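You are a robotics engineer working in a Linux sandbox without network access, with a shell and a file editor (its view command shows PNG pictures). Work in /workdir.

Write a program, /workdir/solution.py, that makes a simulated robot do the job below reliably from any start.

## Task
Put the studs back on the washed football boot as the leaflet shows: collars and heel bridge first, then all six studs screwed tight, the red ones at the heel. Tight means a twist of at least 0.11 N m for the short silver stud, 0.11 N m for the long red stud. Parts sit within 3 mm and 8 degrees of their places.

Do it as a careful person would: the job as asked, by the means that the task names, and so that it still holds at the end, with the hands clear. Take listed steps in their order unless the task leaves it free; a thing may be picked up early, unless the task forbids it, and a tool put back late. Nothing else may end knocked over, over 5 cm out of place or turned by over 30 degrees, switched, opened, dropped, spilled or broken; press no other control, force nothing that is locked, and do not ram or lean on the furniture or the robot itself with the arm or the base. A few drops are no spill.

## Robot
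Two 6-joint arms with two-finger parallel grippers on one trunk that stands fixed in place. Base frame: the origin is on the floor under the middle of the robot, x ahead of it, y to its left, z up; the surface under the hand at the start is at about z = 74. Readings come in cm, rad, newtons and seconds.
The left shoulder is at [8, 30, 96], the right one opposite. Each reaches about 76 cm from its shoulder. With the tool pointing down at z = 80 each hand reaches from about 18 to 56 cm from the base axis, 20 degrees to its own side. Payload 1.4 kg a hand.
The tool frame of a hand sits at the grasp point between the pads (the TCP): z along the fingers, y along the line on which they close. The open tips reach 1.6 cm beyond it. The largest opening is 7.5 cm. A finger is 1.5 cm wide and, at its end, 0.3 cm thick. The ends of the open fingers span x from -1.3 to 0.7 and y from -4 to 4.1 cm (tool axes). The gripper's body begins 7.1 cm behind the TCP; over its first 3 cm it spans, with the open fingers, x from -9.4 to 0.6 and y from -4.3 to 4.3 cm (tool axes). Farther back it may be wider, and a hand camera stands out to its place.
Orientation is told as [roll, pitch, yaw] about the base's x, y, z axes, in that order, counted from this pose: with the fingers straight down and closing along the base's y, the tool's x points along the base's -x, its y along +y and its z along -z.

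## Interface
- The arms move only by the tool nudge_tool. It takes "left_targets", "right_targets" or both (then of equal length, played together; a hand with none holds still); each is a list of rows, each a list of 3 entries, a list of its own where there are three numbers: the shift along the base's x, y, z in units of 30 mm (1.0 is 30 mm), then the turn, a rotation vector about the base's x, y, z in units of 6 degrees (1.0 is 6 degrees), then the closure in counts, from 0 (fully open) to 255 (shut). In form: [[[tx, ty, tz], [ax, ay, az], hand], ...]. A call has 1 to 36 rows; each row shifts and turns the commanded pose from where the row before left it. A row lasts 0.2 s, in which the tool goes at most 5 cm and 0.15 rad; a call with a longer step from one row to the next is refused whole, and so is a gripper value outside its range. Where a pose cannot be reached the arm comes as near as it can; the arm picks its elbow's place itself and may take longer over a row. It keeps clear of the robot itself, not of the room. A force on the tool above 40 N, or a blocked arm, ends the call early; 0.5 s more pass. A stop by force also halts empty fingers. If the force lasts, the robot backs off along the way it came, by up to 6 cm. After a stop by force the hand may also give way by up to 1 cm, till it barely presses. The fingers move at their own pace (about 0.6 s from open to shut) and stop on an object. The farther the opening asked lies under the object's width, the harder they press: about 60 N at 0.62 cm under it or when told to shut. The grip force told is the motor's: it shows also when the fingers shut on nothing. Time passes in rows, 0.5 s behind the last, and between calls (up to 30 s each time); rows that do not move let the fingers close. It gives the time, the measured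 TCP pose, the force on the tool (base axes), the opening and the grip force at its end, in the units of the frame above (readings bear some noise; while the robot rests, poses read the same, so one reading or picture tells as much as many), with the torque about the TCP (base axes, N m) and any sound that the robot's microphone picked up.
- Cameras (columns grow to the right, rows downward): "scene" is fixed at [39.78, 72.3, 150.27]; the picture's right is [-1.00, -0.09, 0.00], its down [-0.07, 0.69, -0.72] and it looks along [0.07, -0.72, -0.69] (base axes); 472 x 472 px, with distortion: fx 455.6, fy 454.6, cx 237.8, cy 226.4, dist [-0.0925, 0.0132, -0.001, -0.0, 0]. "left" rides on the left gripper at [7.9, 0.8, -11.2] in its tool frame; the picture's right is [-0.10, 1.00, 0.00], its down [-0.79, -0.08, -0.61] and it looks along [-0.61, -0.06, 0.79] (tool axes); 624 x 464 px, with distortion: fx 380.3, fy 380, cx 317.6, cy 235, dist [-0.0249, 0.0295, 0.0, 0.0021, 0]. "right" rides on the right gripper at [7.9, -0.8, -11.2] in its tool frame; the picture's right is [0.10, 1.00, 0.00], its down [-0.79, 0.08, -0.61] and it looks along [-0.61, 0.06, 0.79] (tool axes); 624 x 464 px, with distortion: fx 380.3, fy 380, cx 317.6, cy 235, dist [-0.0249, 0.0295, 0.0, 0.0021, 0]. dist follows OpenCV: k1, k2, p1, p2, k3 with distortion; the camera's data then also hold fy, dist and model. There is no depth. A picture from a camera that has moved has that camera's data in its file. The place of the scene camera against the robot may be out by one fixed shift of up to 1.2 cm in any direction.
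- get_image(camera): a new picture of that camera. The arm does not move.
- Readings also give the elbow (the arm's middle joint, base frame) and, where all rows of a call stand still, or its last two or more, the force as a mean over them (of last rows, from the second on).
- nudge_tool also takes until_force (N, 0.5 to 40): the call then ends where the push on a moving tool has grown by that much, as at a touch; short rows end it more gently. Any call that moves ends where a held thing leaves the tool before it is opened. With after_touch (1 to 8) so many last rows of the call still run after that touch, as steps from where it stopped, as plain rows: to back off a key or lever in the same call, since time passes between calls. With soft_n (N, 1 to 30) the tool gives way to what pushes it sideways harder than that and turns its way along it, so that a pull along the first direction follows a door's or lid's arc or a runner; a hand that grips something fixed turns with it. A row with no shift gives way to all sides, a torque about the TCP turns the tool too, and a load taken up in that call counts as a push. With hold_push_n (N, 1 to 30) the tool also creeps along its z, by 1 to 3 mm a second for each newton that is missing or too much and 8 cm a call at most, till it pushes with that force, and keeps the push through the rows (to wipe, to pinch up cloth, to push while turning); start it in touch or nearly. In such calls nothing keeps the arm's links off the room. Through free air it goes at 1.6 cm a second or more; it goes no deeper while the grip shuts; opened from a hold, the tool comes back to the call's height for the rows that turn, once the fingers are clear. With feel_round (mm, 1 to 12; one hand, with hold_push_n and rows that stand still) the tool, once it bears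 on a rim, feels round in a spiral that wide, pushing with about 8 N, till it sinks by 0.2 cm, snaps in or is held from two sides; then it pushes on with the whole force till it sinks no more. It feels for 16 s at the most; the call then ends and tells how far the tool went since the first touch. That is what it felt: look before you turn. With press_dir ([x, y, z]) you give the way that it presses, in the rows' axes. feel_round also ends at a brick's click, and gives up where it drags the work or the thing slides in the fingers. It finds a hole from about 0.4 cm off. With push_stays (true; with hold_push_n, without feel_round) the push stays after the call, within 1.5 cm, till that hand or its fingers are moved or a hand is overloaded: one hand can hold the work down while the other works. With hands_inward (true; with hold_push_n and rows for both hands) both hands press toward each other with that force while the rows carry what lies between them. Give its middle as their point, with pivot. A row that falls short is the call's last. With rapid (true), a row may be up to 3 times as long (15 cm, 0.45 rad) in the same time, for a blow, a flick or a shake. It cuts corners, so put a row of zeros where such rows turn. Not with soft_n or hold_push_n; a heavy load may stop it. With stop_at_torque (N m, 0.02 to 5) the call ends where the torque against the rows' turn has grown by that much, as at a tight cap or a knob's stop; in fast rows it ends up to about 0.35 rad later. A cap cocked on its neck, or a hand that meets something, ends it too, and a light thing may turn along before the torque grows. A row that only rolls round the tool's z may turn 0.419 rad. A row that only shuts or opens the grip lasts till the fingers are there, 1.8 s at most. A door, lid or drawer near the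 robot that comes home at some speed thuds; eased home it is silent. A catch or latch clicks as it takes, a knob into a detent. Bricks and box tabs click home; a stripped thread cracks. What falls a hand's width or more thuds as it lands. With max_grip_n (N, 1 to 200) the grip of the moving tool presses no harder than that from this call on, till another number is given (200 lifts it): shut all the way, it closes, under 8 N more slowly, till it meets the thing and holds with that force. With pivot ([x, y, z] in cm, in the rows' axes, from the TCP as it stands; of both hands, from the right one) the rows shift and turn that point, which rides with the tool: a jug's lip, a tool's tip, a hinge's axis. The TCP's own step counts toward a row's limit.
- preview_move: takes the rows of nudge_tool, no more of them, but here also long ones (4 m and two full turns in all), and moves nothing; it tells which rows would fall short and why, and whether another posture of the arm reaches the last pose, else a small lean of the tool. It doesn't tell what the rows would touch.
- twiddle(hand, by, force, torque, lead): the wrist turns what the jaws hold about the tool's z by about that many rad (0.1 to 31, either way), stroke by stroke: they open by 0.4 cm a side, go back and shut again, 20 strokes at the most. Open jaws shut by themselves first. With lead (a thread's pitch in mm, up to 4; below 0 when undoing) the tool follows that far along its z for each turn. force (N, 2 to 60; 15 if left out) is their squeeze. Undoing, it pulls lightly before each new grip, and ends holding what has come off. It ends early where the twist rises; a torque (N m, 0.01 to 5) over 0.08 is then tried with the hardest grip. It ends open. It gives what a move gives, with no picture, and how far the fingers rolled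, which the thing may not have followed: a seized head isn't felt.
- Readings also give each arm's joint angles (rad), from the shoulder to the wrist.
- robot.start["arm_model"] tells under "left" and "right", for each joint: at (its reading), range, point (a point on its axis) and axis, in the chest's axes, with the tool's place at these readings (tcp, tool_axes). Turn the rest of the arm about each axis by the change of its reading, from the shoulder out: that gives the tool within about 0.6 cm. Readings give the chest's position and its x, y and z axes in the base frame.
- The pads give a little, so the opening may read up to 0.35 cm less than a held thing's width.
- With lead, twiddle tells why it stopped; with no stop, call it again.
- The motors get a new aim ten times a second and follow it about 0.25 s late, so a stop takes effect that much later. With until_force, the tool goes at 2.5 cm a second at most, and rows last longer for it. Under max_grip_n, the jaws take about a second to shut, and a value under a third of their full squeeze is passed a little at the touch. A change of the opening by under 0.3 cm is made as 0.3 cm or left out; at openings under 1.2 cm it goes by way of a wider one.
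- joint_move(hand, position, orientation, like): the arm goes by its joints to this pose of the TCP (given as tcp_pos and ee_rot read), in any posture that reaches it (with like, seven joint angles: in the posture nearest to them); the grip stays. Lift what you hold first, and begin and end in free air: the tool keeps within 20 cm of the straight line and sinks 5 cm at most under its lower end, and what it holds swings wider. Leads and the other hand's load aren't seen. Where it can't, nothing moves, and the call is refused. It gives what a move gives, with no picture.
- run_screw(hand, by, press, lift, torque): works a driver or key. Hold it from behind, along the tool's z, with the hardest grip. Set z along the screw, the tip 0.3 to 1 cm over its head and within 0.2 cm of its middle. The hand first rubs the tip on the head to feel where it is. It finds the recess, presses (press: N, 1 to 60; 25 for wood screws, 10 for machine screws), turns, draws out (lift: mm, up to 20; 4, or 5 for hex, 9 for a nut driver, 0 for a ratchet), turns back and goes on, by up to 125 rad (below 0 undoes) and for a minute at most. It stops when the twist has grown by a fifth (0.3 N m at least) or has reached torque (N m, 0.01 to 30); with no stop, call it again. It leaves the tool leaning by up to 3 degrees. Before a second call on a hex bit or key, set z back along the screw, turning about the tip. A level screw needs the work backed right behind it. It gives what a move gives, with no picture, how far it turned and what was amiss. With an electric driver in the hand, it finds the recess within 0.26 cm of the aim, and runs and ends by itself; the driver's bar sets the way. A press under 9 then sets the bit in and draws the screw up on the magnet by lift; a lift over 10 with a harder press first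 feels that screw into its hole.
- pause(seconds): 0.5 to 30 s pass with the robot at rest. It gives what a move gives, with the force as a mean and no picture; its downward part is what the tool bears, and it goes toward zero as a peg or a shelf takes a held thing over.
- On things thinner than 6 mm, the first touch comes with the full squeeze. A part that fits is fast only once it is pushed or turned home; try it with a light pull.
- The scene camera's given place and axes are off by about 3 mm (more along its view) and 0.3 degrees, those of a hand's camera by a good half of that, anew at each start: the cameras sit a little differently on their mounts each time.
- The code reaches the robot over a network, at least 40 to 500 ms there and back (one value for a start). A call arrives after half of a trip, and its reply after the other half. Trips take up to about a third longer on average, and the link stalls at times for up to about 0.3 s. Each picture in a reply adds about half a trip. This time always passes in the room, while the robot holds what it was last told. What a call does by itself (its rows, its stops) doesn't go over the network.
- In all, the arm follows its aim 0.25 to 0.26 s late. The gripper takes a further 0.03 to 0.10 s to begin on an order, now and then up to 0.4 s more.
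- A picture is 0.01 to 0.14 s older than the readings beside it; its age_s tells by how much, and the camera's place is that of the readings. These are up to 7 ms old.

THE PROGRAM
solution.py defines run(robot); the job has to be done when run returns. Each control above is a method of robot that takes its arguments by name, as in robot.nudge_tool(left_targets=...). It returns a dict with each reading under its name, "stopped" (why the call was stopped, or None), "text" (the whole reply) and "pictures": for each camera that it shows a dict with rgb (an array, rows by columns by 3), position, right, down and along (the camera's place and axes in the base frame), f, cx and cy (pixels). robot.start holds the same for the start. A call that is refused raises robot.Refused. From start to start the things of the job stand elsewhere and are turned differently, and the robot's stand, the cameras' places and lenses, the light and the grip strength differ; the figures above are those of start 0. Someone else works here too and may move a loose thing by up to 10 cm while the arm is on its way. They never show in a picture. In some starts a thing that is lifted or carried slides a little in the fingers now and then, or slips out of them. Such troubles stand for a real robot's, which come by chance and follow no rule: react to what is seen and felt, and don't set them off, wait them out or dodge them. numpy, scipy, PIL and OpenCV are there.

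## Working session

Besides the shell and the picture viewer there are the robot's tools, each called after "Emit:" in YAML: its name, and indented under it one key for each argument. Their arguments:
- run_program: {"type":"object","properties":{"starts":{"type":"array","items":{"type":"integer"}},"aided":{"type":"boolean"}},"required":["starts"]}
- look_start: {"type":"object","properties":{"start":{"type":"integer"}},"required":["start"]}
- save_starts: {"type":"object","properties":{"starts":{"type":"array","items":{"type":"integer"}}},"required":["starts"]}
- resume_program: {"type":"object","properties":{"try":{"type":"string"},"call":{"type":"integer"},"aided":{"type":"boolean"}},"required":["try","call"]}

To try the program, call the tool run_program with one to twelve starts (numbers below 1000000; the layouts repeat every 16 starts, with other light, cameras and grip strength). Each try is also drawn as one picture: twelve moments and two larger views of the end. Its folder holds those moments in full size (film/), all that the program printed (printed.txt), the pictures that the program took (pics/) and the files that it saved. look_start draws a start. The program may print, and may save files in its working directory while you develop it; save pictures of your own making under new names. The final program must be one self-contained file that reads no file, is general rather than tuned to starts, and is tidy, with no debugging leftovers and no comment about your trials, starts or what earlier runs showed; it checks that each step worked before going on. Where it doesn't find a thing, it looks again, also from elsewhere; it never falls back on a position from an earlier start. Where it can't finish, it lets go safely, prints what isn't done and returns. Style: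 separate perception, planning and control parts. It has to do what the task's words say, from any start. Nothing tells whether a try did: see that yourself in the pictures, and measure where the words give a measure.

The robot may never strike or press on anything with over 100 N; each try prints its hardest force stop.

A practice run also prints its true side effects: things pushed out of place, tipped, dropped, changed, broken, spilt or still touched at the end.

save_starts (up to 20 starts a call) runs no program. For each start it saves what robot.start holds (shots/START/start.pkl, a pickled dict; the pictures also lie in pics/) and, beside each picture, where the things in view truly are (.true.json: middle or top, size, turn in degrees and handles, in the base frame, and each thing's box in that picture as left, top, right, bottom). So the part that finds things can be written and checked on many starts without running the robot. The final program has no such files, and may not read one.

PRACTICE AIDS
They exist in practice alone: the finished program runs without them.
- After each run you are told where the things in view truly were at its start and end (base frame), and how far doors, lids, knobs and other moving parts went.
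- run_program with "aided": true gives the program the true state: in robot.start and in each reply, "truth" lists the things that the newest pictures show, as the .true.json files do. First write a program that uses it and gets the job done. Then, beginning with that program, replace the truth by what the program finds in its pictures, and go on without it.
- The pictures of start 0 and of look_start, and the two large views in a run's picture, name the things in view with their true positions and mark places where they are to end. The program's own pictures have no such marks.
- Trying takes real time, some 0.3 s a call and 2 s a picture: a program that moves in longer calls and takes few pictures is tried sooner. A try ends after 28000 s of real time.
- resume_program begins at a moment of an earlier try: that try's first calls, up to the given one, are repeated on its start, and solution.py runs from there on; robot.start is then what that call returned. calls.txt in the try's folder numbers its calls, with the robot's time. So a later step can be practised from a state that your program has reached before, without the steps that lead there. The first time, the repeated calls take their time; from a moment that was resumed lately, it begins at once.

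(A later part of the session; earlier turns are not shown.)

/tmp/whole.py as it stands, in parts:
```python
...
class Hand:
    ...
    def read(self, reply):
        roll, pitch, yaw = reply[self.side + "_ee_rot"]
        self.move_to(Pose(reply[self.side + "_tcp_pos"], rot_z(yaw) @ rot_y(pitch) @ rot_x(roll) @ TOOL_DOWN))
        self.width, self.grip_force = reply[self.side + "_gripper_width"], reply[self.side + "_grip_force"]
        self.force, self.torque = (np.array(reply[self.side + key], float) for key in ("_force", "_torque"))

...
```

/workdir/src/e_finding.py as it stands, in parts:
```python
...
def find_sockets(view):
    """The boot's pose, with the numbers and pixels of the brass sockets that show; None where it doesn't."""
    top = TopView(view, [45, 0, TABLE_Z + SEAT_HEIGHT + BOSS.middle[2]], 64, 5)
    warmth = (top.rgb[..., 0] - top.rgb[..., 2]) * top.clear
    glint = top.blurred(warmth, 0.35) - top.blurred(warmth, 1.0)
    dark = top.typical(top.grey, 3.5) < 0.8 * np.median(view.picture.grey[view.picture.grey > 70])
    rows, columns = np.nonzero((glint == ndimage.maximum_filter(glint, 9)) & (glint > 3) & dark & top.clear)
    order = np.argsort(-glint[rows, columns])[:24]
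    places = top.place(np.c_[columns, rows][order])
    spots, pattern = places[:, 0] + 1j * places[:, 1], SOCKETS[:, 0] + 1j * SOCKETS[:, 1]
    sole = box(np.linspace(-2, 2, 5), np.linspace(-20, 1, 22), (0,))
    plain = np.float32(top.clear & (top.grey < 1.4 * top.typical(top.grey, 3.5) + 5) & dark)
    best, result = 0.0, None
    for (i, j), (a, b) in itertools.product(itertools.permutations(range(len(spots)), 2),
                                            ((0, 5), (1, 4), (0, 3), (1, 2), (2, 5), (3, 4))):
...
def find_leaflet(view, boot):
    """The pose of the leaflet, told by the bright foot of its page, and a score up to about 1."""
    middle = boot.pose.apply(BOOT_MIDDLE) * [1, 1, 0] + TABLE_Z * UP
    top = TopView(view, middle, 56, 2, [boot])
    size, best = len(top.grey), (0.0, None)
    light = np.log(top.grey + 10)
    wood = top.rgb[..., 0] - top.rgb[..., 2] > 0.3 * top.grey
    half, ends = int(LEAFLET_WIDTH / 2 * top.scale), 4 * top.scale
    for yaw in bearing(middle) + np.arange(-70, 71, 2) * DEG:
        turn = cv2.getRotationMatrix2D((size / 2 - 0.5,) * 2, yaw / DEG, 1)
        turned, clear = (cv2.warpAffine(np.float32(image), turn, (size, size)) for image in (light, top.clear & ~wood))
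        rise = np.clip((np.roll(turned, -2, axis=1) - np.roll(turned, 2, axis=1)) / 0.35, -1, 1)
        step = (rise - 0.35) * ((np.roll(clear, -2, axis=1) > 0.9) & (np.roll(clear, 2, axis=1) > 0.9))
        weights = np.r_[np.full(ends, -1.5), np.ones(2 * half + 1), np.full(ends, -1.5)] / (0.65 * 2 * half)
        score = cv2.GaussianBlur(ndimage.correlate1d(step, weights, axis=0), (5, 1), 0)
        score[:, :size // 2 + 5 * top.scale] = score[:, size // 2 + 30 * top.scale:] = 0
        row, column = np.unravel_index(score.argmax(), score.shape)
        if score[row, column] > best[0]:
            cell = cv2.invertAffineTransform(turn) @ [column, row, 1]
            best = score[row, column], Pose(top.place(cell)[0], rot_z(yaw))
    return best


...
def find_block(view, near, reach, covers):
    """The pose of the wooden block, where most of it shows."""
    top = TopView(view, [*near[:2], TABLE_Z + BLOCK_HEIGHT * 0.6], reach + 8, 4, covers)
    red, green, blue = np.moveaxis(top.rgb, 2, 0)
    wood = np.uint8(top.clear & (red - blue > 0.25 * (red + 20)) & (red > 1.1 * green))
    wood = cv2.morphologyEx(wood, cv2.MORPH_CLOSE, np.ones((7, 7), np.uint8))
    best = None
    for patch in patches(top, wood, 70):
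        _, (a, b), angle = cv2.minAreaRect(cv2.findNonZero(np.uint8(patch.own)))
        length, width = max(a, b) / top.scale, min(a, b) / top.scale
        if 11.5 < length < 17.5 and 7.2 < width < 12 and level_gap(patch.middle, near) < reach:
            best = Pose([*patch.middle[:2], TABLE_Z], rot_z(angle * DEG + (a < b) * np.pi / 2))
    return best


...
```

View /workdir/pics/m.png

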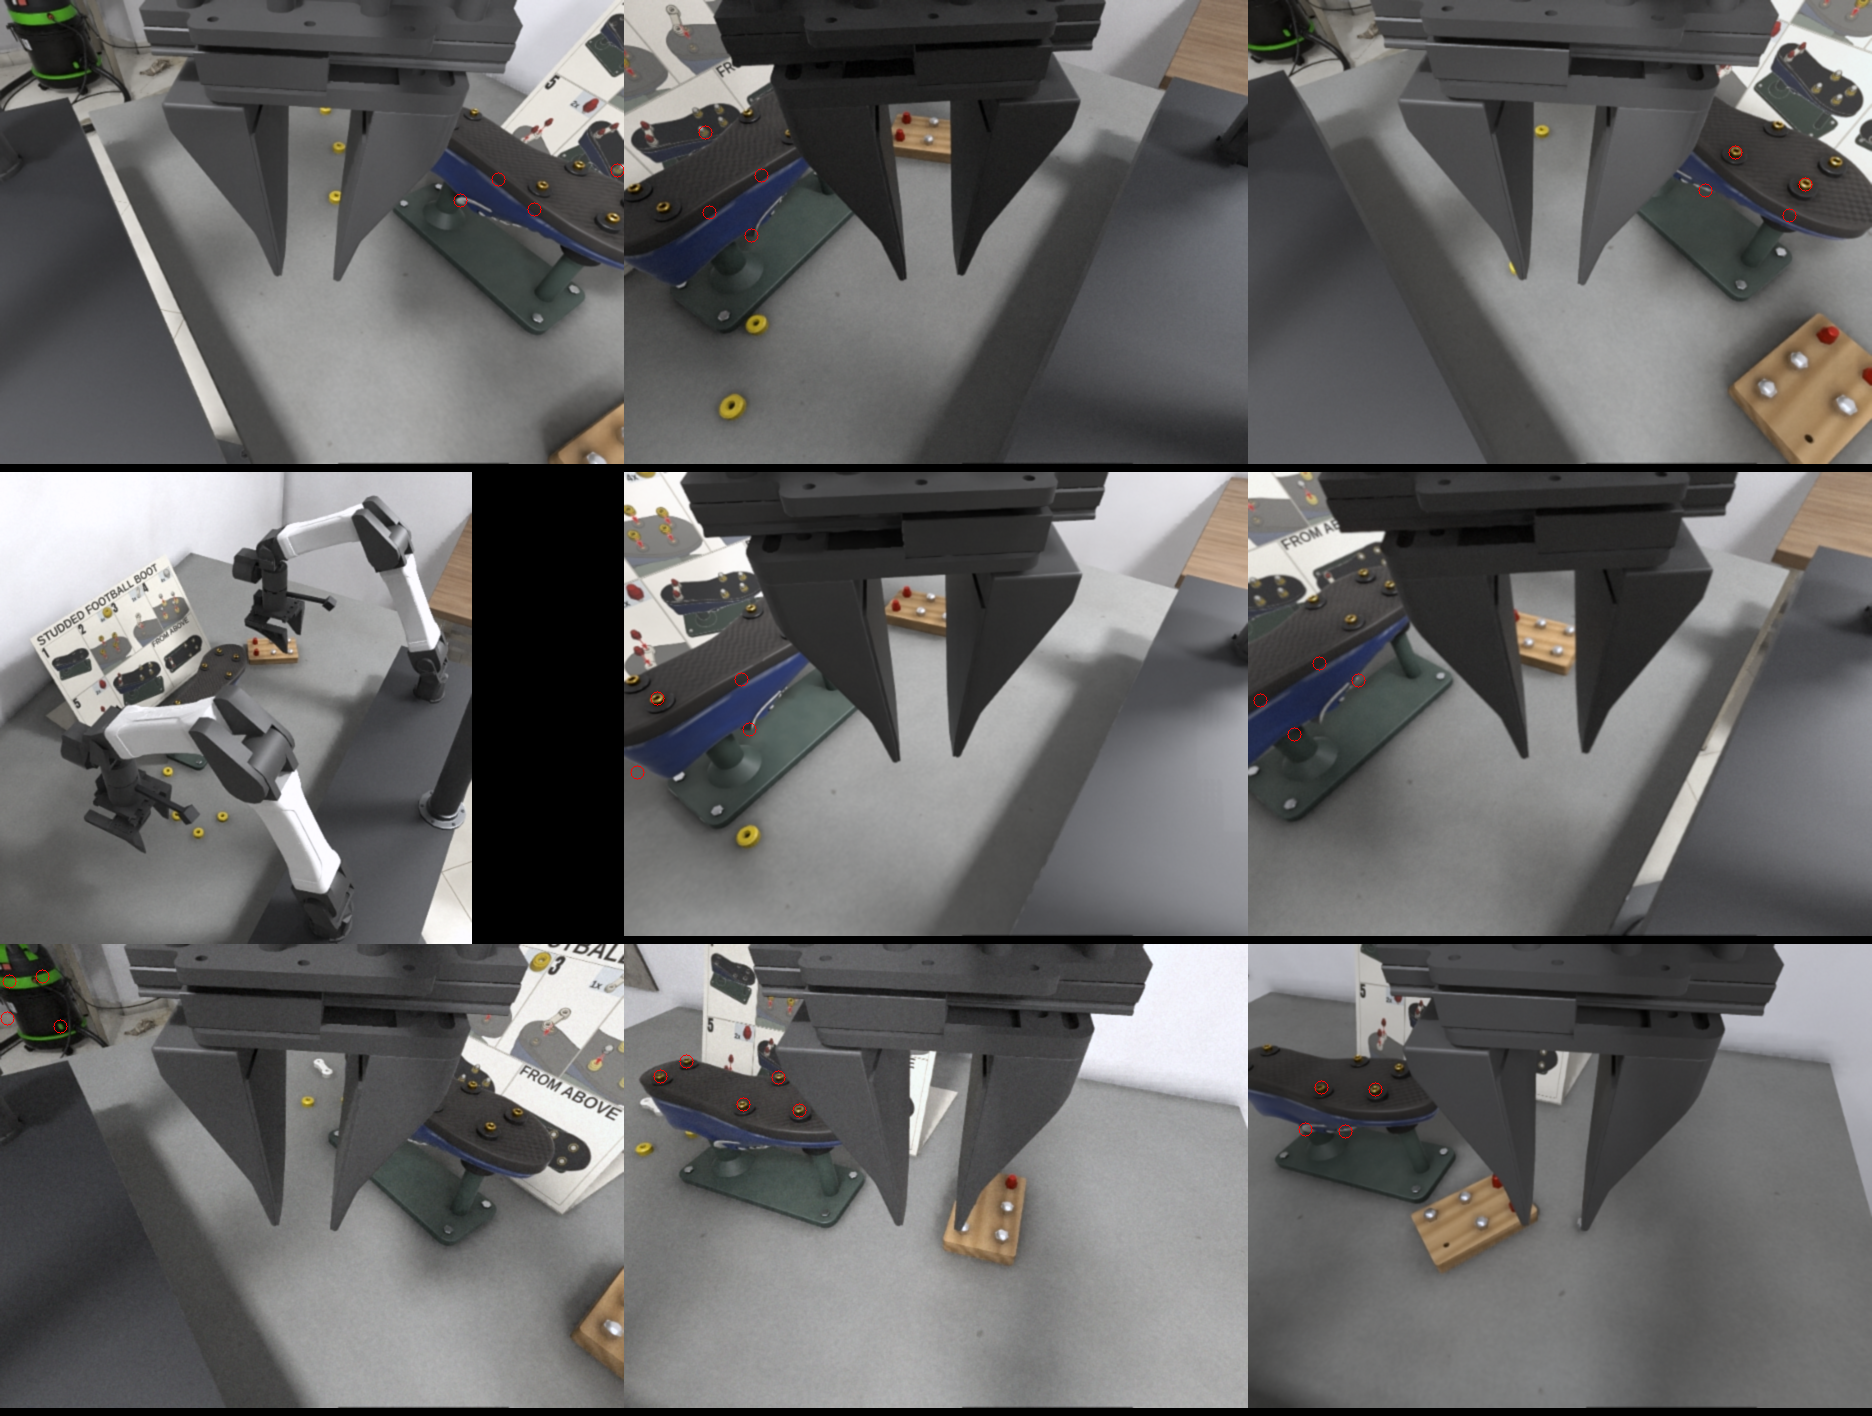

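```bash
cd /workdir; cat runs/008_start2/printed.txt | cut -c1-230; sed -n 1,60p runs/010_start2/printed.txt | cut -c1-230
```

```text
4  see [1. 1. 1. 1. 1.] jump [array([-0.29, -0.26,  0.29])]
6  see [1.   0.94 0.91 0.9  0.9 ] jump [array([ 0.1 , -0.16, -0.12])]
8  see [1.   0.94 1.   1.  ] jump [array([ 0.07, -0.01,  0.01])]
11  see [0.94] jump [array([ 0.78, -0.14, -0.12])]
{'name': 'yellow stud collar', 'centre': [43.8, 31.0, 74.5], 'size': [2.1, 2.1, 1.0], 'yaw': 57.0, 'tilt': 0, 'foot_top_z': [74.0, 75.0]}
13  see [0.97] jump [array([-0.08, -0.06, -0.12])]
True
16  l p [42.88 30.88 75.91] lag [ 0.15 -0.12  0.33] [ 0.08 -0.34 -0.17] F [ 0.1 -0.2  2.3] T [0.1  0.06 0.09] w 4.0 0.0 
17  see [0.94] jump [array([0.01, 0.04, 0.08])]
True
20 miss [ 0.01  0.05 -0.11] l p [42.8  30.88 75.88] lag [ 0.14 -0.29  0.72] [-0.12 -0.32 -0.19] F [-3.9 -1.7 10.4] T [0.23 0.22 0.08] w 4.0 0.1 
21  l p [43.13 31.21 75.89] lag [0.47 0.04 0.76] [ 0.45 -1.15  0.04] F [-1.4 -1.2  3.9] T [ 0.01  0.08 -0.01] w 1.97 15.3 
[ 0.92 -0.29  1.65]
22  see [0.72] jump [array([0.08, 0.24, 0.05])]
24  see [0.66] jump [array([ 0.02,  0.  , -0.01])]
[ 1.02 -0.04  1.69] [1.01 5.57 0.36]
26  see [0.78] jump [array([ 0.,  0., -0.])]
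28  see [0.95 1.   0.94 0.22] jump [array([-0.03, -0.11,  0.  ]), array([ 0.02,  0.01, -0.04])]
30  see [0.94 1.   0.68 0.24 0.83] jump [array([ 0.  , -0.01,  0.  ]), array([ 0.03,  0.01, -0.04])]
True
32  see [0.94 1.   1.   0.3 ] jump [array([-0.02, -0.01, -0.02]), array([ 0.02,  0.01, -0.03])]
32 off [0.01 0.01 0.92] l p [45.98 -1.01 92.75] lag [0.07 0.12 0.27] [-0.17 -0.22  0.22] F [ 0.5 -0.3  0.6] T [ 0.02  0.01 -0.01] w 1.94 12.7 
True
33  see [1.   1.   0.3  0.92] jump [array([ 0.  , -0.01, -0.01]), array([ 0.02,  0.  , -0.03])]
33 off [-0.01  0.04  0.92] l p [45.98 -1.01 92.74] lag [0.07 0.12 0.26] [-0.17 -0.21  0.22] F [ 0.5 -0.3  0.6] T [ 0.02  0.01 -0.01] w 1.94 12.7 
CHECKPOINT 33 
34 off [-0.03  0.04  0.77] l p [45.95 -1.   92.59] lag [0.01 0.09 0.36] [-0.22 -0.27  0.25] F [ 0.3 -0.4  1.4] T [ 0.    0.04 -0.01] w 1.94 12.8 
35 off [-0.04  0.02  0.52] l p [45.94 -1.03 92.33] lag [-0.    0.07  0.35] [-0.22 -0.27  0.25] F [-0.3  1.8  0.3] T [0.03 0.07 0.04] w 1.94 12.8 
36 off [ 0.01 -0.04  0.31] l p [45.99 -1.08 92.13] lag [0.05 0.02 0.4 ] [-0.35 -0.46  0.19] F [-0.1  1.   1.4] T [0.03 0.05 0.01] w 1.94 12.4 
37 off [ 0.09 -0.15  0.21] l p [46.06 -1.19 92.02] lag [ 0.17 -0.02  0.55] [-0.62 -0.69  0.12] F [-0.1  0.1  1.1] T [0.05 0.06 0.02] w 1.94 12.2 
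38 off [ 0.16 -0.2  -0.05] l p [46.12 -1.23 91.76] lag [ 0.2  -0.1   0.54] [-0.71 -0.84  0.12] F [-0.1  0.1  1.6] T [0.04 0.11 0.  ] w 1.92 12.1 
39 off [ 0.17 -0.22 -0.09] l p [46.13 -1.25 91.72] lag [ 0.19 -0.14  0.75] [-0.71 -0.84  0.12] F [ 1.3 -0.3  3.8] T [ 0.04  0.17 -0.01] w 1.92 12.5 
40  see [0.3  1.   0.93 0.92] jump [array([ 0.04, -0.04,  0.03]), array([ 0.02,  0.  , -0.02])]
40 off [ 0.21 -0.21 -0.05] l p [46.17 -1.25 91.77] lag [ 0.23 -0.12  0.75] [-0.72 -0.8   0.13] F [ 1.3 -0.3  3.8] T [ 0.04  0.17 -0.01] w 1.92 12.5 
43  see [1.   1.   0.92 1.  ] jump [array([-0.07,  0.  , -0.05]), array([ 0.08,  0.03, -0.05])]
[ 0.12 -0.1  -0.13] {'name': 'yellow stud collar', 'centre': [46.6, -1.0, 89.8], 'size': [2.1, 2.1, 1.0], 'yaw': 11.0, 'tilt': 0, 'foot_top_z': [89.3, 90.3]}
46  see [1.] jump [array([ 0.37, -0.43,  0.37])]
48  see [0.97] jump [array([-0.13, -0.1 ,  0.03])]
[ 41.34 -27.87  76.  ] {'name': 'short silver stud', 'centre': [41.3, -27.9, 76.0], 'size': [1.6, 1.4, 2.3], 'yaw': -51.0, 'tilt': 0, 'foot_top_z': [74.9, 77.2]}
50  see [0.94] jump [array([0.04, 0.08, 0.06])]
True
55  see [0.91] jump [array([ 0.04, -0.01,  0.01])]
True
55 miss [-0.02 -0.01 -0.03] r p [ 40.74 -27.97  77.76] lag [-0.11 -0.02 -0.17] [0.02 0.31 0.27] F [ 2.3 -0.1 -2.2] T [ 0.01 -0.01  0.04] w 3.05 0.0 
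CHECKPOINT 55 
56  r p [ 40.85 -27.97  77.88] lag [ 0.01 -0.07 -0.05] [ 0.13 -0.1  -0.07] F [0.6 1.1 0.1] T [ 0.   -0.04  0.  ] w 1.32 14.6 
57  see [0.94] jump [array([0.01, 0.01, 0.  ])]
[0.83 0.01 1.75]
58  r p [ 40.67 -28.    80.71] lag [-0.16 -0.01 -0.22] [ 0.09  0.12 -0.02] F [ 1.5 -0.9 -1.6] T [ 0.02 -0.08  0.  ] w 1.32 14.4 
59  see [0.91] jump [array([-0.  ,  0.01, -0.  ])]
{'name': 'short silver stud', 'centre': [41.2, -27.9, 78.9], 'size': [1.6, 1.4, 2.3], 'yaw': -51.0, 'tilt': 0, 'foot_top_z': [77.8, 80.1]}
63  see [1. 1. 1. 1. 1.] jump [array([-0.52, -0.4 ,  0.94]), array([-0.5 , -0.26,  0.91])]
65  see [1. 1. 1.] jump [array([-0.06, -0.21,  0.18]), array([-0.09, -0.31,  0.12])]
True
68  see [1.   1.   0.92] jump [array([-0.01, -0.03,  0.02]), array([ 0.  , -0.03,  0.03])]
True
69  see [1.   1.   0.83] jump [array([-0., -0.,  0.]), array([-0.  ,  0.  ,  0.01])]
69 off [ 0.02 -0.03  2.42] r p [46.44 -1.35 93.93] lag [ 0.   -0.04  0.16] [0.15 0.24 0.  ] F [-0.5 -0.4  0.7] T [0.02 0.07 0.01] w 1.32 14.1 
[46.58 -0.79 92.06] {'name': 'short silver stud', 'centre': [46.5, -1.0, 91.8], 'size': [1.6, 1.4, 2.3], 'yaw': 31.0, 'tilt': 1, 'foot_top_z': [90.7, 93.0]} {'name': 'yellow stud collar', 'centre': [46.6, -1.0, 89.8], 'size': [2.1
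CHECKPOINT 69 
70 off [-0.02 -0.01  2.18] r p [46.41 -1.33 93.69] lag [-0.04 -0.02  0.17] [0.28 0.21 0.03] F [ 0.3  0.5 -0.3] T [-0.02  0.01 -0.03] w 1.32 14.4 
71 off [0.01 0.   1.94] r p [46.43 -1.32 93.45] lag [-0.04  0.02  0.18] [0.28 0.21 0.03] F [1.  0.1 0.5] T [0.   0.06 0.  ] w 1.32 14.9 
72 off [0.06 0.03 1.68] r p [46.48 -1.29 93.19] lag [ 0.05 -0.01  0.17] [0.29 0.17 0.05] F [3.3 1.3 2.2] T [ 0.    0.06 -0.01] w 1.32 14.5 
73 off [0.19 0.01 1.55] r p [46.59 -1.32 93.05] lag [0.08 0.07 0.29] [ 0.38 -0.5   0.03] F [7.4 3.  2. ] T [-0.05  0.14  0.02] w 1.32 14.5 
74 off [0.16 0.04 1.5 ] r p [46.56 -1.29 93.01] lag [0.1  0.04 0.49] [ 0.49 -0.41 -0.01] F [2.1 0.4 2.3] T [-0.04 -0.07 -0.03] w 1.32 14.5 
75 off [0.17 0.05 1.48] r p [46.57 -1.28 92.98] lag [0.09 0.07 0.72] [ 0.61 -0.58 -0.04] F [ 1.9 -0.1  3.8] T [-0.08 -0.02 -0.03] w 1.32 14.2 
76  see [1.   0.84 0.83 0.93 0.75] jump [array([-0.04,  0.02,  0.08]), array([-0.03, -0.01,  0.11])]
76 off [ 0.18 -0.05  1.48] r p [46.58 -1.4  92.89] lag [ 0.14 -0.02  0.64] [ 0.49 -0.54  0.05] F [ 1.9 -0.1  3.8] T [-0.08 -0.02 -0.03] w 1.32 14.2 
{'name': 'short silver stud', 'centre': [46.7, -1.0, 90.8], 'size': [1.6, 1.4, 2.3], 'yaw': 31.0, 'tilt': 0, 'foot_top_z': [89.7, 92.0]} {'name': 'yellow stud collar', 'centre': [46.7, -1.0, 89.8], 'size': [2.1, 2.1, 1.0], 'yaw': 
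CHECKPOINT 76 
76 start [46.7, -1.0, 90.8] y31.0 t0 col 11.0 tip [0.02 0.07 1.77] r p [46.58 -1.4  92.89] lag [ 0.14 -0.02  0.64] [ 0.49 -0.54  0.05] F [ 1.9 -0.1  3.8] T [-0.08 -0.02 -0.03] w 1.32 14.2 
    ['taken']
77 turn [46.7, -1.0, 90.8] y11.0 t0 col 11.0 tip [0.08 0.03 1.86] r p [46.41 -1.42 92.98] lag [-0.01  0.1   0.56] [ 0.87 -0.24  0.35] F [7.3 3.2 3.9] T [-0.02  0.1   0.1 ] w 1.32 14.0 
78 turn [46.7, -1.0, 90.8] y-9.0 t0 col 11.0 tip [ 0.19 -0.07  1.78] r p [46.32 -1.4  92.9 ] lag [0.11 0.01 0.48] [ 0.69 -0.31  0.26] F [-4.4 -2.3 -0.5] T [ 0.05 -0.11  0.1 ] w 1.32 14.4 
79 turn [46.7, -1.0, 90.8] y-29.0 t0 col 11.0 tip [0.08 0.05 1.75] r p [46.05 -1.1  92.86] lag [-0.01  0.14  0.44] [ 0.56 -0.49  0.37] F [-3.7 -4.1  0. ] T [ 0.04 -0.04  0.11] w 1.32 14.3 
80 turn [46.7, -1.0, 90.8] y-49.0 t0 col 11.0 tip [0.14 0.03 1.75] r p [46.02 -0.9  92.86] lag [0.04 0.12 0.44] [ 0.55 -0.7   0.5 ] F [-6.1 -5.8 -1.6] T [ 0.06 -0.06  0.09] w 1.32 14.3 
81 turn [46.6, -1.0, 90.8] y-69.0 t0 col 11.0 tip [ 0.14 -0.03  1.77] r p [46.02 -0.73 92.89] lag [0.04 0.07 0.46] [ 0.41 -0.75  0.38] F [-3.  -4.3 -0.3] T [0.06 0.05 0.06] w 1.32 14.5 
82 turn [46.7, -1.0, 90.8] y-89.0 t0 col 11.0 tip [ 0.13 -0.02  1.76] r p [46.09 -0.5  92.89] lag [0.04 0.08 0.46] [ 0.35 -0.47  0.24] F [-6.4 -8.6 -2.1] T [0.06 0.01 0.08] w 1.32 13.9 
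83 open [46.7, -1.0, 90.8] y-89.0 t0 col 11.0 tip [ 0.12 -0.03  1.8 ] r p [46.08 -0.51 92.93] lag [0.07 0.02 0.5 ] [ 0.35 -0.47  0.24] F [0.4 0.5 1.1] T [-0.01  0.    0.  ] w 2.4 0.1 
84 back [46.7, -1.0, 90.8] y-89.0 t0 col 11.0 tip [-0.19  0.1   2.06] r p [46.37 -1.36 93.19] lag [-0.11 -0.02  0.11] [0.08 0.02 0.06] F [-8.6 -3.3 -2. ] T [-0.05 -0.07 -0.05] w 2.4 0.0 
85  see [1.   0.8  0.83 0.92] jump [array([-0.01, -0.  , -0.01]), array([ 0.01, -0.03,  0.01])]
88 set [46.7, -1.0, 90.8] y-89.0 t0 col 11.0 tip [-0.   -0.01  1.56] r p [46.56 -1.46 92.67] lag [-0.06  0.03 -0.02] [ 0.02 -0.05  0.17] F [-1.7 -0.8  0.1] T [-0.02  0.03 -0.03] w 2.4 0.1 
89 grip [46.7, -1.0, 90.8] y-89.0 t0 col 11.0 tip [0.02 0.02 1.6 ] r p [46.59 -1.43 92.71] lag [-0.04  0.07  0.02] [ 0.07 -0.04  0.17] F [-0.6  0.1 -0.2] T [-0.05  0.01 -0.02] w 1.32 15.6 
CHECKPOINT 89 
90 half [46.7, -1.0, 90.8] y-149.0 t0 col 11.0 tip [ 0.03 -0.04  1.54] r p [46.02 -1.18 92.66] lag [-0.05  0.07 -0.1 ] [0.21 0.29 0.24] F [3.9 1.  0.1] T [0.04 0.01 0.07] w 1.32 15.2 
91 TURN 0 [46.7, -1.0, 90.8] y151.0 t0 col 11.0 tip [ 0.11 -0.09  1.54] r p [46.09 -0.57 92.65] lag [ 0.03  0.01 -0.12] [0.39 0.28 0.23] F [-7.8 -8.5 -3.1] T [ 0.07 -0.07  0.08] w 1.32 15.7 
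92 open [46.6, -1.0, 90.8] y151.0 t0 col 11.0 tip [ 0.06 -0.05  1.62] r p [46.03 -0.52 92.74] lag [-0.03  0.06 -0.03] [ 0.27 -0.05 -0.02] F [-0.3 -0.2  0.8] T [0.05 0.02 0.04] w 2.4 0.0 
93 back [46.6, -1.0, 90.8] y151.0 t0 col 11.0 tip [-0.17  0.19  2.01] r p [46.39 -1.27 93.12] lag [-0.09  0.08  0.08] [ 0.18 -0.12 -0.25] F [ 5.   2.4 -0.4] T [ 0.02 -0.07 -0.04] w 2.4 0.1 
94 set [46.6, -1.0, 90.8] y151.0 t0 col 11.0 tip [0.03 0.03 1.7 ] r p [46.59 -1.43 92.82] lag [-0.07  0.11  0.16] [ 0.16 -0.37  0.09] F [-2.  -0.1 -0.8] T [-0.04 -0.01 -0.05] w 2.4 0.0 
95 grip [46.6, -1.0, 90.8] y151.0 t0 col 11.0 tip [ 0.02 -0.03  1.52] r p [46.59 -1.49 92.63] lag [-0.07  0.05 -0.03] [0.08 0.12 0.31] F [-3.3  0.1 -0.5] T [ 0.01 -0.01 -0.04] w 1.32 15.6 
CHECKPOINT 95 
96 half [46.6, -1.0, 90.8] y90.0 t0 col 11.0 tip [-0.02 -0.07  1.48] r p [45.97 -1.21 92.59] lag [-0.1   0.04 -0.15] [0.12 0.29 0.16] F [ 0.2 -0.6 -2.2] T [-0.06  0.    0.08] w 1.32 16.0 
97 TURN 1 [46.7, -1.0, 90.7] y30.0 t0 col 11.0 tip [0.   0.03 1.55] r p [45.99 -0.45 92.67] lag [-0.06  0.13 -0.07] [0.35 0.55 0.26] F [5.4 6.7 1.5] T [-0.08  0.13  0.05] w 1.32 15.7 
98 open [46.6, -1.0, 90.7] y30.0 t0 col 11.0 tip [-0.01  0.01  1.42] r p [45.98 -0.46 92.54] lag [-0.07  0.12 -0.2 ] [0.22 0.48 0.13] F [ 1.   0.7 -0.2] T [0.06 0.06 0.04] w 2.4 0.1 
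99 back [46.6, -1.0, 90.7] y30.0 t0 col 11.0 tip [-0.15  0.13  1.94] r p [46.4  -1.33 93.06] lag [-0.08  0.02  0.04] [ 0.01 -0.14 -0.3 ] F [-5.  -1.1 -0.1] T [-0.02 -0.07 -0.04] w 2.4 0.0 
100 set [46.6, -1.0, 90.7] y30.0 t0 col 11.0 tip [-0.01  0.1   1.7 ] r p [46.55 -1.36 92.82] lag [-0.1   0.12  0.15] [-0.09 -0.34  0.1 ] F [-2.4 -0.4 -0.3] T [-0.02  0.02 -0.02] w 2.4 0.1 
101 grip [46.6, -1.0, 90.7] y30.0 t0 col 11.0 tip [-0.02  0.08  1.6 ] r p [46.55 -1.38 92.71] lag [-0.1   0.1   0.04] [0.06 0.03 0.1 ] F [-0.2  1.5  1. ] T [-0.01  0.07 -0.02] w 1.32 15.6 
CHECKPOINT 101 
102 half [46.7, -1.0, 90.7] y-29.0 t0 col 11.0 tip [ 0.07 -0.03  1.58] r p [46.05 -1.17 92.69] lag [-0.02  0.08 -0.02] [ 0.4  -0.14  0.16] F [1.9 1.3 1.5] T [-0.05  0.08  0.07] w 1.32 15.8 
103 TURN 2 [46.6, -1.0, 90.7] y-89.0 t0 col 11.0 tip [0.02 0.05 1.67] r p [45.99 -0.43 92.78] lag [-0.06  0.15  0.06] [0.36 0.09 0.28] F [6.3 9.  2.8] T [0.   0.16 0.08] w 1.32 15.7 
104 open [46.6, -1.0, 90.7] y-89.0 t0 col 11.0 tip [-0.05  0.01  1.65] r p [45.93 -0.47 92.77] lag [-0.07  0.05  0.05] [ 0.25  0.34 -0.02] F [-1.6 -2.  -1.1] T [0.02 0.05 0.03] w 2.4 0.0 
105 back [46.6, -1.0, 90.7] y-89.0 t0 col 11.0 tip [-0.12  0.17  2.05] r p [46.43 -1.29 93.16] lag [-0.05  0.06  0.18] [-0.03 -0.32 -0.15] F [-8.7 -2.3 -1.3] T [ 0.   -0.04 -0.13] w 2.4 0.1 
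108 set [46.6, -1.0, 90.7] y-89.0 t0 col 11.0 tip [-0.01 -0.04  1.53] r p [46.56 -1.49 92.65] lag [-0.06 -0.01  0.1 ] [-0.15 -0.12 -0.21] F [-2.2  0.5 -0.7] T [-0.02  0.01 -0.03] w 2.4 0.1 
109 grip [46.7, -1.0, 90.7] y-89.0 t0 col 11.0 tip [0.02 0.04 1.52] r p [46.59 -1.42 92.63] lag [-0.04  0.08  0.08] [-0.1   0.02  0.18] F [ 1.5 -0.3  0.8] T [-0.06 -0.04  0.  ] w 1.32 14.4 
CHECKPOINT 109 
110 half [46.6, -1.0, 90.7] y-149.0 t0 col 11.0 tip [ 0.   -0.03  1.51] r p [46.   -1.17 92.63] lag [-0.07  0.08 -0.07] [0.19 0.34 0.23] F [2.4 1.2 1. ] T [0.01 0.06 0.09] w 1.32 14.6 
111 TURN 3 [46.6, -1.0, 90.7] y151.0 t0 col 11.0 tip [-0.    0.05  1.49] r p [45.98 -0.43 92.61] lag [-0.07  0.15 -0.08] [0.42 0.32 0.24] F [-5.  -5.8 -3. ] T [0.03 0.01 0.03] w 1.32 15.4 
112 open [46.6, -1.0, 90.7] y151.0 t0 col 11.0 tip [ 0.04 -0.07  1.32] r p [46.02 -0.54 92.44] lag [-0.03  0.03 -0.25] [0.12 0.08 0.15] F [ 1.6  1.9 -0.5] T [0.02 0.04 0.02] w 2.4 0.0 
113 back [46.6, -1.0, 90.7] y151.0 t0 col 11.0 tip [-0.14  0.23  1.95] r p [46.42 -1.24 93.06] lag [-0.06  0.11  0.09] [ 0.3  -0.08  0.02] F [6.  2.8 0.2] T [-0.03  0.03 -0.05] w 2.4 0.0 
114  see [1.   0.88 0.78 1.   1.   0.78] jump [array([-0.03, -0.02,  0.02]), array([-0.01, -0.04,  0.04])]
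116 set [46.6, -1.0, 90.7] y151.0 t0 col 11.0 tip [-0.04  0.01  1.4 ] r p [46.53 -1.45 92.51] lag [-0.03  0.14  0.2 ] [ 0.01 -0.06  0.05] F [-0.9  0.2 -0.3] T [-0.02  0.02 -0.01] w 2.4 0.2 
117 grip [46.6, -1.0, 90.7] y151.0 t0 col 11.0 tip [-0.    0.01  1.26] r p [46.56 -1.44 92.37] lag [0.03 0.1  0.06] [ 0.02 -0.24  0.14] F [ 0.1  0.4 -0.1] T [-0.07  0.03 -0.05] w 1.32 14.4 
CHECKPOINT 117 
118 half [46.7, -1.0, 90.7] y91.0 t0 col 11.0 tip [ 0.05 -0.08  1.25] r p [46.05 -1.22 92.35] lag [-0.03  0.02 -0.29] [0.03 0.42 0.27] F [3.  2.2 0.5] T [-0.01 -0.01  0.08] w 1.32 15.5 
119 TURN 4 [46.6, -1.0, 90.7] y30.0 t0 col 11.0 tip [-0.01  0.05  1.26] r p [45.98 -0.43 92.37] lag [-0.08  0.15 -0.29] [0.47 0.49 0.22] F [-3.1 -5.  -1.9] T [0.05 0.   0.03] w 1.32 15.1 
120 open [46.7, -1.0, 90.7] y30.0 t0 col 11.0 tip [-0.02  0.05  1.28] r p [45.97 -0.44 92.39] lag [-0.06  0.11 -0.27] [0.47 0.49 0.28] F [ 1.3 -0.7 -0.5] T [0.07 0.07 0.03] w 2.4 0.1 
121 back [46.7, -1.0, 90.7] y30.0 t0 col 11.0 tip [-0.12  0.18  1.95] r p [46.44 -1.28 93.05] lag [-0.04  0.06  0.13] [ 0.06 -0.31  0.07] F [-0.4 -0.1  0.3] T [-0.07  0.01 -0.06] w 2.4 0.0 
122 set [46.7, -1.0, 90.7] y30.0 t0 col 11.0 tip [ 0.03 -0.02  1.61] r p [46.6  -1.48 92.71] lag [-0.02  0.04  0.21] [ 0.02 -0.24  0.09] F [-3.6 -1.1 -0.2] T [-0.03 -0.01 -0.02] w 2.4 0.0 
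123 grip [46.7, -1.0, 90.7] y30.0 t0 col 11.0 tip [ 0.02 -0.    1.31] r p [46.59 -1.46 92.42] lag [-0.03  0.06 -0.09] [0.   0.07 0.1 ] F [-2.2  0.   0.5] T [ 0.01 -0.04 -0.01] w 1.32 16.2 
CHECKPOINT 123 
124 half [46.6, -1.0, 90.6] y-29.0 t0 col 11.0 tip [-0.01 -0.04  1.33] r p [45.98 -1.17 92.44] lag [-0.08  0.07 -0.19] [0.04 0.34 0.22] F [ 0.6 -0.5 -1. ] T [-0.04  0.04  0.1 ] w 1.32 15.7 
125 TURN 5 [46.6, -1.0, 90.6] y-89.0 t0 col 11.0 tip [-0.    0.04  1.32] r p [45.99 -0.44 92.43] lag [-0.07  0.14 -0.21] [0.3  0.69 0.18] F [-3.1 -5.4 -2.2] T [0.08 0.03 0.05] w 1.32 16.3 
126 open [46.6, -1.0, 90.6] y-89.0 t0 col 11.0 tip [0.   0.05 1.34] r p [46.   -0.44 92.45] lag [-0.06  0.14 -0.19] [0.3  0.69 0.18] F [0.5 0.1 0.7] T [ 0.07  0.04 -0.01] w 2.4 0.0 
127 back [46.6, -1.0, 90.6] y-89.0 t0 col 11.0 tip [-0.1   0.21  1.92] r p [46.46 -1.25 93.02] lag [-0.02  0.09  0.12] [ 0.05 -0.09 -0.03] F [-9.5 -3.1 -1.3] T [-0.03 -0.03 -0.02] w 2.4 0.0 
128 set [46.6, -1.0, 90.6] y-89.0 t0 col 11.0 tip [0.09 0.01 1.62] r p [46.65 -1.45 92.72] lag [0.06 0.1  0.24] [ 0.08 -0.22  0.02] F [-4.6 -1.3  0.2] T [-0.04  0.   -0.05] w 2.4 0.1 
129 grip [46.6, -1.0, 90.6] y-89.0 t0 col 11.0 tip [-0.01 -0.03  1.41] r p [46.56 -1.49 92.51] lag [-0.08  0.12  0.03] [-0.05  0.09  0.21] F [-0.2  0.4 -0.1] T [ 0.02  0.08 -0.04] w 1.32 15.5 
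CHECKPOINT 129 
130 half [46.6, -1.0, 90.6] y-149.0 t0 col 11.0 tip [-0.04 -0.03  1.42] r p [45.95 -1.16 92.53] lag [-0.11  0.08 -0.08] [-0.03  0.29  0.32] F [5.4 3.1 1.2] T [-0.07  0.13  0.06] w 1.32 15.0 
131 TURN 6 [46.7, -1.0, 90.6] y150.0 t0 col 11.0 tip [-0.03  0.02  1.41] r p [45.96 -0.46 92.52] lag [-0.1   0.12 -0.09] [ 0.44  0.49 -0.15] F [-5.2 -7.3 -3.3] T [ 0.06 -0.03  0.04] w 1.32 14.9 
132 open [46.6, -1.0, 90.6] y150.0 t0 col 11.0 tip [-0.04  0.03  1.3 ] r p [45.95 -0.45 92.41] lag [-0.11  0.13 -0.2 ] [ 0.44  0.49 -0.04] F [ 0.9  0.6 -0.9] T [0.07 0.07 0.  ] w 2.4 0.0 
```

```bash
cd /workdir; python - <<'E'
s=open('src/e_finding.py').read()
s=s.replace('''    warmth = (top.rgb[..., 0] - top.rgb[..., 2]) * top.clear
''','''    red, green, blue = np.moveaxis(top.rgb, 2, 0)
    warmth = np.clip(red - blue - 5, 0, 60) * (top.clear & (red > green) & (green > blue))
''').replace("(glint > 3)","(glint > 2)")
s=s.replace("score[:, size // 2 + 30 * top.scale:] = 0","score[:, size // 2 + 27 * top.scale:] = 0")
open('src/e_finding.py','w').write(s)
E
cd dev; python t14.py | grep -v "^   parts" | cut -c1-260
```

```text
start0 (array([55.08,  6.4 , 89.28]), np.float64(-0.1)) 0s:4(0.0,0.0,0)[4] 11s:6(-0.1,0.2,0)[6]
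   leaflet 1.69 0s:0.94(82,-10,-103) 3l:0.51(117,-4,-27) 4l:0.36(76,-16,-99) 5l:0.44(121,-4,-33) 7r:0.40(72,-15,-159) 9r:0.51(81,-9,-105) 11s:0.90(82,-10,-103) []
   block 2r:(-0.4,-0.1,-2) 8r:(-1.5,-0.6,-2) 9r:(-0.6,0.1,-3) 11s:(-0.3,-0.2,-2)
   BAD []
start1 (array([51.52, 21.77, 89.24]), np.float64(-2.0)) 8r:4(0.0,0.0,0)[3]
   leaflet 1.60 0s:0.80(113,31,-13) 2r:0.44(112,24,-143) 5l:0.46(66,33,-17) 6l:0.33(11,64,-21) 7r:0.54(105,-19,-57) 9r:0.67(105,-12,-43) 11s:0.65(102,-20,-69) []
   block 0s:(-0.1,0.2,-4) 2r:(0.4,0.1,-2) 7r:(0.5,0.7,-3) 8r:(-0.1,-0.9,-2) 9r:(0.9,-1.1,-2) 11s:(-0.2,0.2,-5)
   BAD ['0s silver stud 75,-24', '0s silver stud 13,49', '7r bridge 87,-3', '7r bridge 81,2', '11s silver stud 75,-24', '11s silver stud 13,49']
start2 (array([49.49, 11.62, 89.43]), np.float64(0.3)) 0s:6(0.0,0.0,0)[6] 11s:6(-0.1,-0.0,-0)[6]
   leaflet 1.63 0s:0.63(33,65,-44) 3l:0.51(111,4,-154) 4l:0.34(68,-12,-108) 5l:0.65(77,14,-28) 7r:0.37(107,-2,-20) 8r:0.37(71,15,-72) 9r:0.51(108,-30,-62) 11s:0.64(82,-9,-94) [([72.0, -2.7, 87.3], -86.0)]
   block 0s:(-0.1,0.1,0) 2r:(-0.9,-0.9,2) 8r:(-0.3,-1.0,2) 9r:(-1.8,-0.8,2) 11s:(-0.1,-0.1,0)
   BAD ['0s bridge 56,46', '9r silver stud 102,-0']
start3 (array([ 50.1 , -17.91,  89.29]), np.float64(0.2)) 0s:6(0.0,0.0,0)[6] 8r:6(-0.2,-1.2,1)[6] 9r:4(-0.2,0.1,1)[3] 11s:6(-0.0,-0.0,0)[6]
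   leaflet 1.69 0s:1.01(78,-28,-89) 1l:0.32(110,-5,-131) 4l:0.52(92,-59,-55) 8r:0.55(96,-69,-69) 9r:0.46(100,1,-135) 10r:0.50(108,-60,-177) 11s:1.01(79,-28,-89) []
   block 0s:(-0.6,0.7,0) 8r:(-0.9,0.5,1) 9r:(0.0,1.7,0) 10r:(0.1,0.4,0) 11s:(0.3,0.3,-0)
   BAD []
start4 (array([49.46, 10.95, 89.23]), np.float64(0.1)) 0s:6(0.0,0.0,0)[6] 11s:6(0.0,0.1,-0)[6]
   leaflet 1.69 0s:0.98(77,-8,-84) 3l:0.44(106,-6,-26) 5l:0.39(113,16,-136) 7r:0.50(112,17,-136) 8r:0.32(74,17,-68) 9r:0.59(77,-8,-84) 11s:0.97(77,-8,-84) [([77.8, -7.2, 87.3], -86.0)]
   block 0s:(-0.3,-0.9,0) 2r:(-0.2,-0.3,1) 7r:(1.3,0.7,0) 8r:(0.5,-0.2,1) 9r:(-0.3,-1.2,0) 11s:(-0.3,-1.0,0)
   BAD ['0s bridge 58,43', '0s bridge 65,46']
start5 (array([49.65,  7.58, 89.31]), np.float64(-0.2)) 0s:6(0.0,0.0,0)[6] 11s:6(0.1,0.1,-0)[6]
   leaflet 1.79 0s:0.94(81,-1,-86) 1l:0.62(108,-24,-46) 3l:0.36(23,-51,-134) 5l:0.58(105,4,-24) 7r:0.55(115,-1,-30) 9r:0.54(84,-1,-78) 11s:0.94(81,-1,-86) []
   block 0s:(-0.4,0.9,2) 2r:(0.7,-0.7,2) 7r:(2.4,3.4,2) 8r:(2.3,0.1,2) 9r:(1.6,-2.3,2) 11s:(-0.4,0.8,0)
   BAD ['0s bridge 53,46', '0s silver stud 49,-51']
start6 (array([38.47, 40.31, 89.33]), np.float64(44.7)) 0s:4(0.0,0.0,0)[4] 4l:4(-1.7,-0.5,1)[4] 5l:6(0.3,-0.5,-0)[6] 11s:6(-0.0,0.0,0)[6]
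   leaflet 1.90 0s:0.85(56,60,-41) 4l:0.64(97,58,11) 5l:0.49(67,52,-45) 6l:0.73(58,59,-43) 7r:0.33(9,84,-19) 11s:0.97(57,59,-41) [([56.7, 59.0, 87.3], -42.0)]
   block 0s:(-0.3,0.0,-0) 5l:(-1.3,-1.3,-1) 8r:(-1.2,0.6,-1) 11s:(0.8,0.2,-1)
   BAD ['0s bridge 28,59', '2r silver stud 43,-18']
start7 (array([49.7 ,  2.06, 89.35]), np.float64(-0.5)) 4l:5(0.0,0.0,0)[4] 11s:6(-0.3,0.8,1)[6]
   leaflet 1.85 0s:0.65(72,-57,-83) 1l:0.32(110,-24,-169) 3l:0.39(116,-8,-33) 5l:0.40(116,-3,-29) 7r:0.32(91,-15,-133) 9r:0.48(85,-12,-129) 11s:0.58(104,-37,-55) [([74.2, -10.6, 87.3], -100.0)]
   block 0s:(-0.6,0.9,-1) 2r:(0.1,0.6,-1) 8r:(1.6,1.1,-2) 9r:(0.5,-0.8,-1) 10r:(0.1,-3.7,-0) 11s:(-0.7,0.3,-2)
   BAD ['0s bridge 84,-25', '0s bridge 70,5', '0s bridge 62,10', '0s silver stud 85,8', '3l red stud 79,3', '3l bridge 75,4', '7r collar 45,23', '11s collar 87,-21', '11s bridge 84,-25', '11s silver stud 86,8']
start8 (array([50.  , 10.71, 89.43]), np.float64(-0.2)) 0s:6(0.0,0.0,0)[6] 11s:6(0.1,-0.0,-0)[6]
   leaflet 1.72 0s:0.90(78,-11,-95) 3l:0.49(22,-46,-137) 4l:0.39(69,20,-21) 5l:0.46(109,27,-127) 7r:0.51(116,4,-145) 8r:0.35(60,66,-67) 9r:0.60(78,-25,-91) 11s:0.93(78,-11,-95) [([78.1, -9.7, 87.3], -95.0)]
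   block 0s:(0.2,-1.0,0) 2r:(0.8,0.0,2) 4l:(-2.0,2.3,0) 8r:(1.8,0.1,2) 9r:(0.3,-0.7,2) 11s:(0.1,-1.2,0)
   BAD ['0s bridge 53,38']
start9 (array([54.18, 17.33, 89.35]), np.float64(-0.3)) 0s:5(0.0,0.0,0)[5] 11s:6(0.1,0.0,-1)[6]
   leaflet 1.64 0s:0.95(83,1,-96) 2r:0.34(76,-10,-126) 3l:0.42(111,-18,-52) 5l:0.91(110,9,-24) 7r:0.63(115,-5,-38) 9r:0.45(100,-27,-52) 11s:0.94(82,1,-96) []
   block 0s:(-0.7,0.6,-1) 2r:(-1.2,-0.3,0) 4l:(1.7,-2.2,-1) 7r:(1.1,-0.4,0) 8r:(-0.5,-1.1,0) 9r:(-0.8,-1.2,-0) 11s:(-0.7,0.6,-1)
   BAD ['0s silver stud 22,2']
start10 (array([55.4 ,  6.52, 89.35]), np.float64(-0.5)) 0s:6(0.0,0.0,0)[6] 7r:4(-1.8,-1.2,0)[3] 11s:6(-0.1,-0.1,0)[6]
   leaflet 1.69 0s:0.97(83,4,-81) 3l:0.39(72,14,-23) 5l:0.50(82,3,-81) 7r:0.40(72,-16,-163) 9r:0.65(112,-15,-27) 11s:0.96(84,4,-79) []
   block 0s:(0.0,0.2,-1) 2r:(-0.7,-0.7,-0) 4l:(-1.0,0.1,0) 7r:(-1.5,1.4,-1) 8r:(-1.3,-0.2,-0) 9r:(0.2,-0.2,-0) 11s:(0.3,-0.1,-0)
   BAD ['0s bridge 51,-46']
start11 (array([49.56,  7.27, 89.41]), np.float64(0.1)) 0s:6(0.0,0.0,0)[6] 7r:4(0.4,-1.0,-2)[4] 11s:6(0.0,0.0,-0)[6]
   leaflet 1.74 0s:0.94(75,-5,-95) 3l:0.43(108,1,-159) 4l:0.34(68,-15,-113) 5l:0.37(113,16,-133) 7r:0.36(71,-20,-163) 9r:0.52(74,-5,-95) 11s:0.93(75,-6,-95) [([75.0, -5.9, 87.3], -96.0)]
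   block 0s:(-0.5,0.8,-1) 2r:(0.3,-0.3,-1) 3l:(-0.6,2.2,-54) 4l:(-0.9,0.8,2) 7r:(-1.1,1.7,-1) 8r:(-1.4,-0.7,-1) 9r:(-0.8,-0.3,1) 11s:(-0.3,0.4,-1)
   BAD ['0s bridge 60,41', '0s bridge 36,41']
start12 (array([50.13,  2.58, 89.36]), np.float64(-0.1)) 0s:6(0.0,0.0,0)[6] 11s:6(0.0,-0.0,-0)[6]
   leaflet 1.79 0s:0.61(100,-30,-66) 1l:0.34(74,11,-54) 3l:0.43(111,6,-142) 4l:0.36(71,-16,-116) 5l:0.35(84,-7,-84) 7r:0.37(110,20,-124) 9r:0.53(104,-35,-50) 11s:0.61(100,-30,-66) []
   block 0s:(0.1,1.0,-1) 8r:(0.4,-0.2,-1) 9r:(-0.3,-0.2,-0) 11s:(0.3,1.0,-2)
   BAD ['0s red stud 92,1', '0s bridge 75,8', '0s bridge 67,18', '4l collar 77,-50', '5l bridge 80,5', '7r bridge 84,-0', '11s red stud 93,1', '11s bridge 36,30']
start13 (array([54.4 ,  6.93, 89.39]), np.float64(0.0)) 0s:6(0.0,0.0,0)[6] 7r:4(-0.2,-1.8,-3)[4] 11s:6(0.0,0.0,-0)[6]
   leaflet 1.82 0s:0.86(78,-13,-105) 3l:0.39(68,-20,-163) 5l:0.44(121,-2,-33) 7r:0.45(72,-17,-157) 8r:0.34(63,57,-77) 9r:0.57(79,-12,-105) 11s:0.97(79,-14,-107) [([79.8, -12.8, 87.3], -107.0)]
   block 0s:(-2.0,0.2,-4) 2r:(-0.4,-0.3,-0) 4l:(-0.1,2.1,3) 8r:(-1.1,-0.3,1) 9r:(-0.8,0.0,1) 11s:(-1.7,-0.1,-1)
   BAD ['0s bridge 34,7']
start14 (array([50.26, 21.23, 89.34]), np.float64(0.2)) 0s:6(0.0,0.0,0)[6] 11s:6(0.1,-0.1,-1)[6]
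   leaflet 2.04 0s:0.97(81,10,-91) 2r:0.37(69,-10,-139) 3l:0.64(109,-10,-47) 5l:0.62(108,15,-29) 7r:0.52(105,-16,-53) 9r:0.32(105,-23,-63) 11s:0.96(81,10,-91) [([80.5, 10.3, 87.3], -93.0)]
   block 0s:(0.5,-0.7,-0) 4l:(1.4,-2.9,-2) 7r:(2.2,-0.1,4) 11s:(0.5,-0.6,-0)
   BAD ['0s bridge 25,42', '0s bridge 56,54']
start15 (array([49.99, 17.12, 89.45]), np.float64(-0.1)) 0s:6(0.0,0.0,0)[6] 4l:5(-1.5,-0.6,-4)[5] 8r:5(-3.3,-6.3,2)[5] 11s:6(0.1,-0.0,-0)[6]
   leaflet 2.05 0s:0.63(80,7,-99) 2r:0.34(110,25,-137) 3l:0.43(107,-16,-49) 5l:0.75(109,20,-15) 7r:0.37(107,-15,-45) 8r:0.38(104,-17,-45) 11s:0.75(72,13,-89) [([71.6, 11.6, 87.3], -91.0)]
   block 0s:(-0.7,1.0,-0) 4l:(-0.9,-0.1,-1) 8r:(-1.5,-1.0,-0) 9r:(0.6,1.2,-1) 11s:(0.2,0.4,-0)
   BAD ['0s red stud 73,27', '0s bridge 69,-0', '0s bridge 80,27', '5l red stud 71,26', '7r silver stud 103,4', '11s red stud 74,26', '11s bridge 81,4']
```

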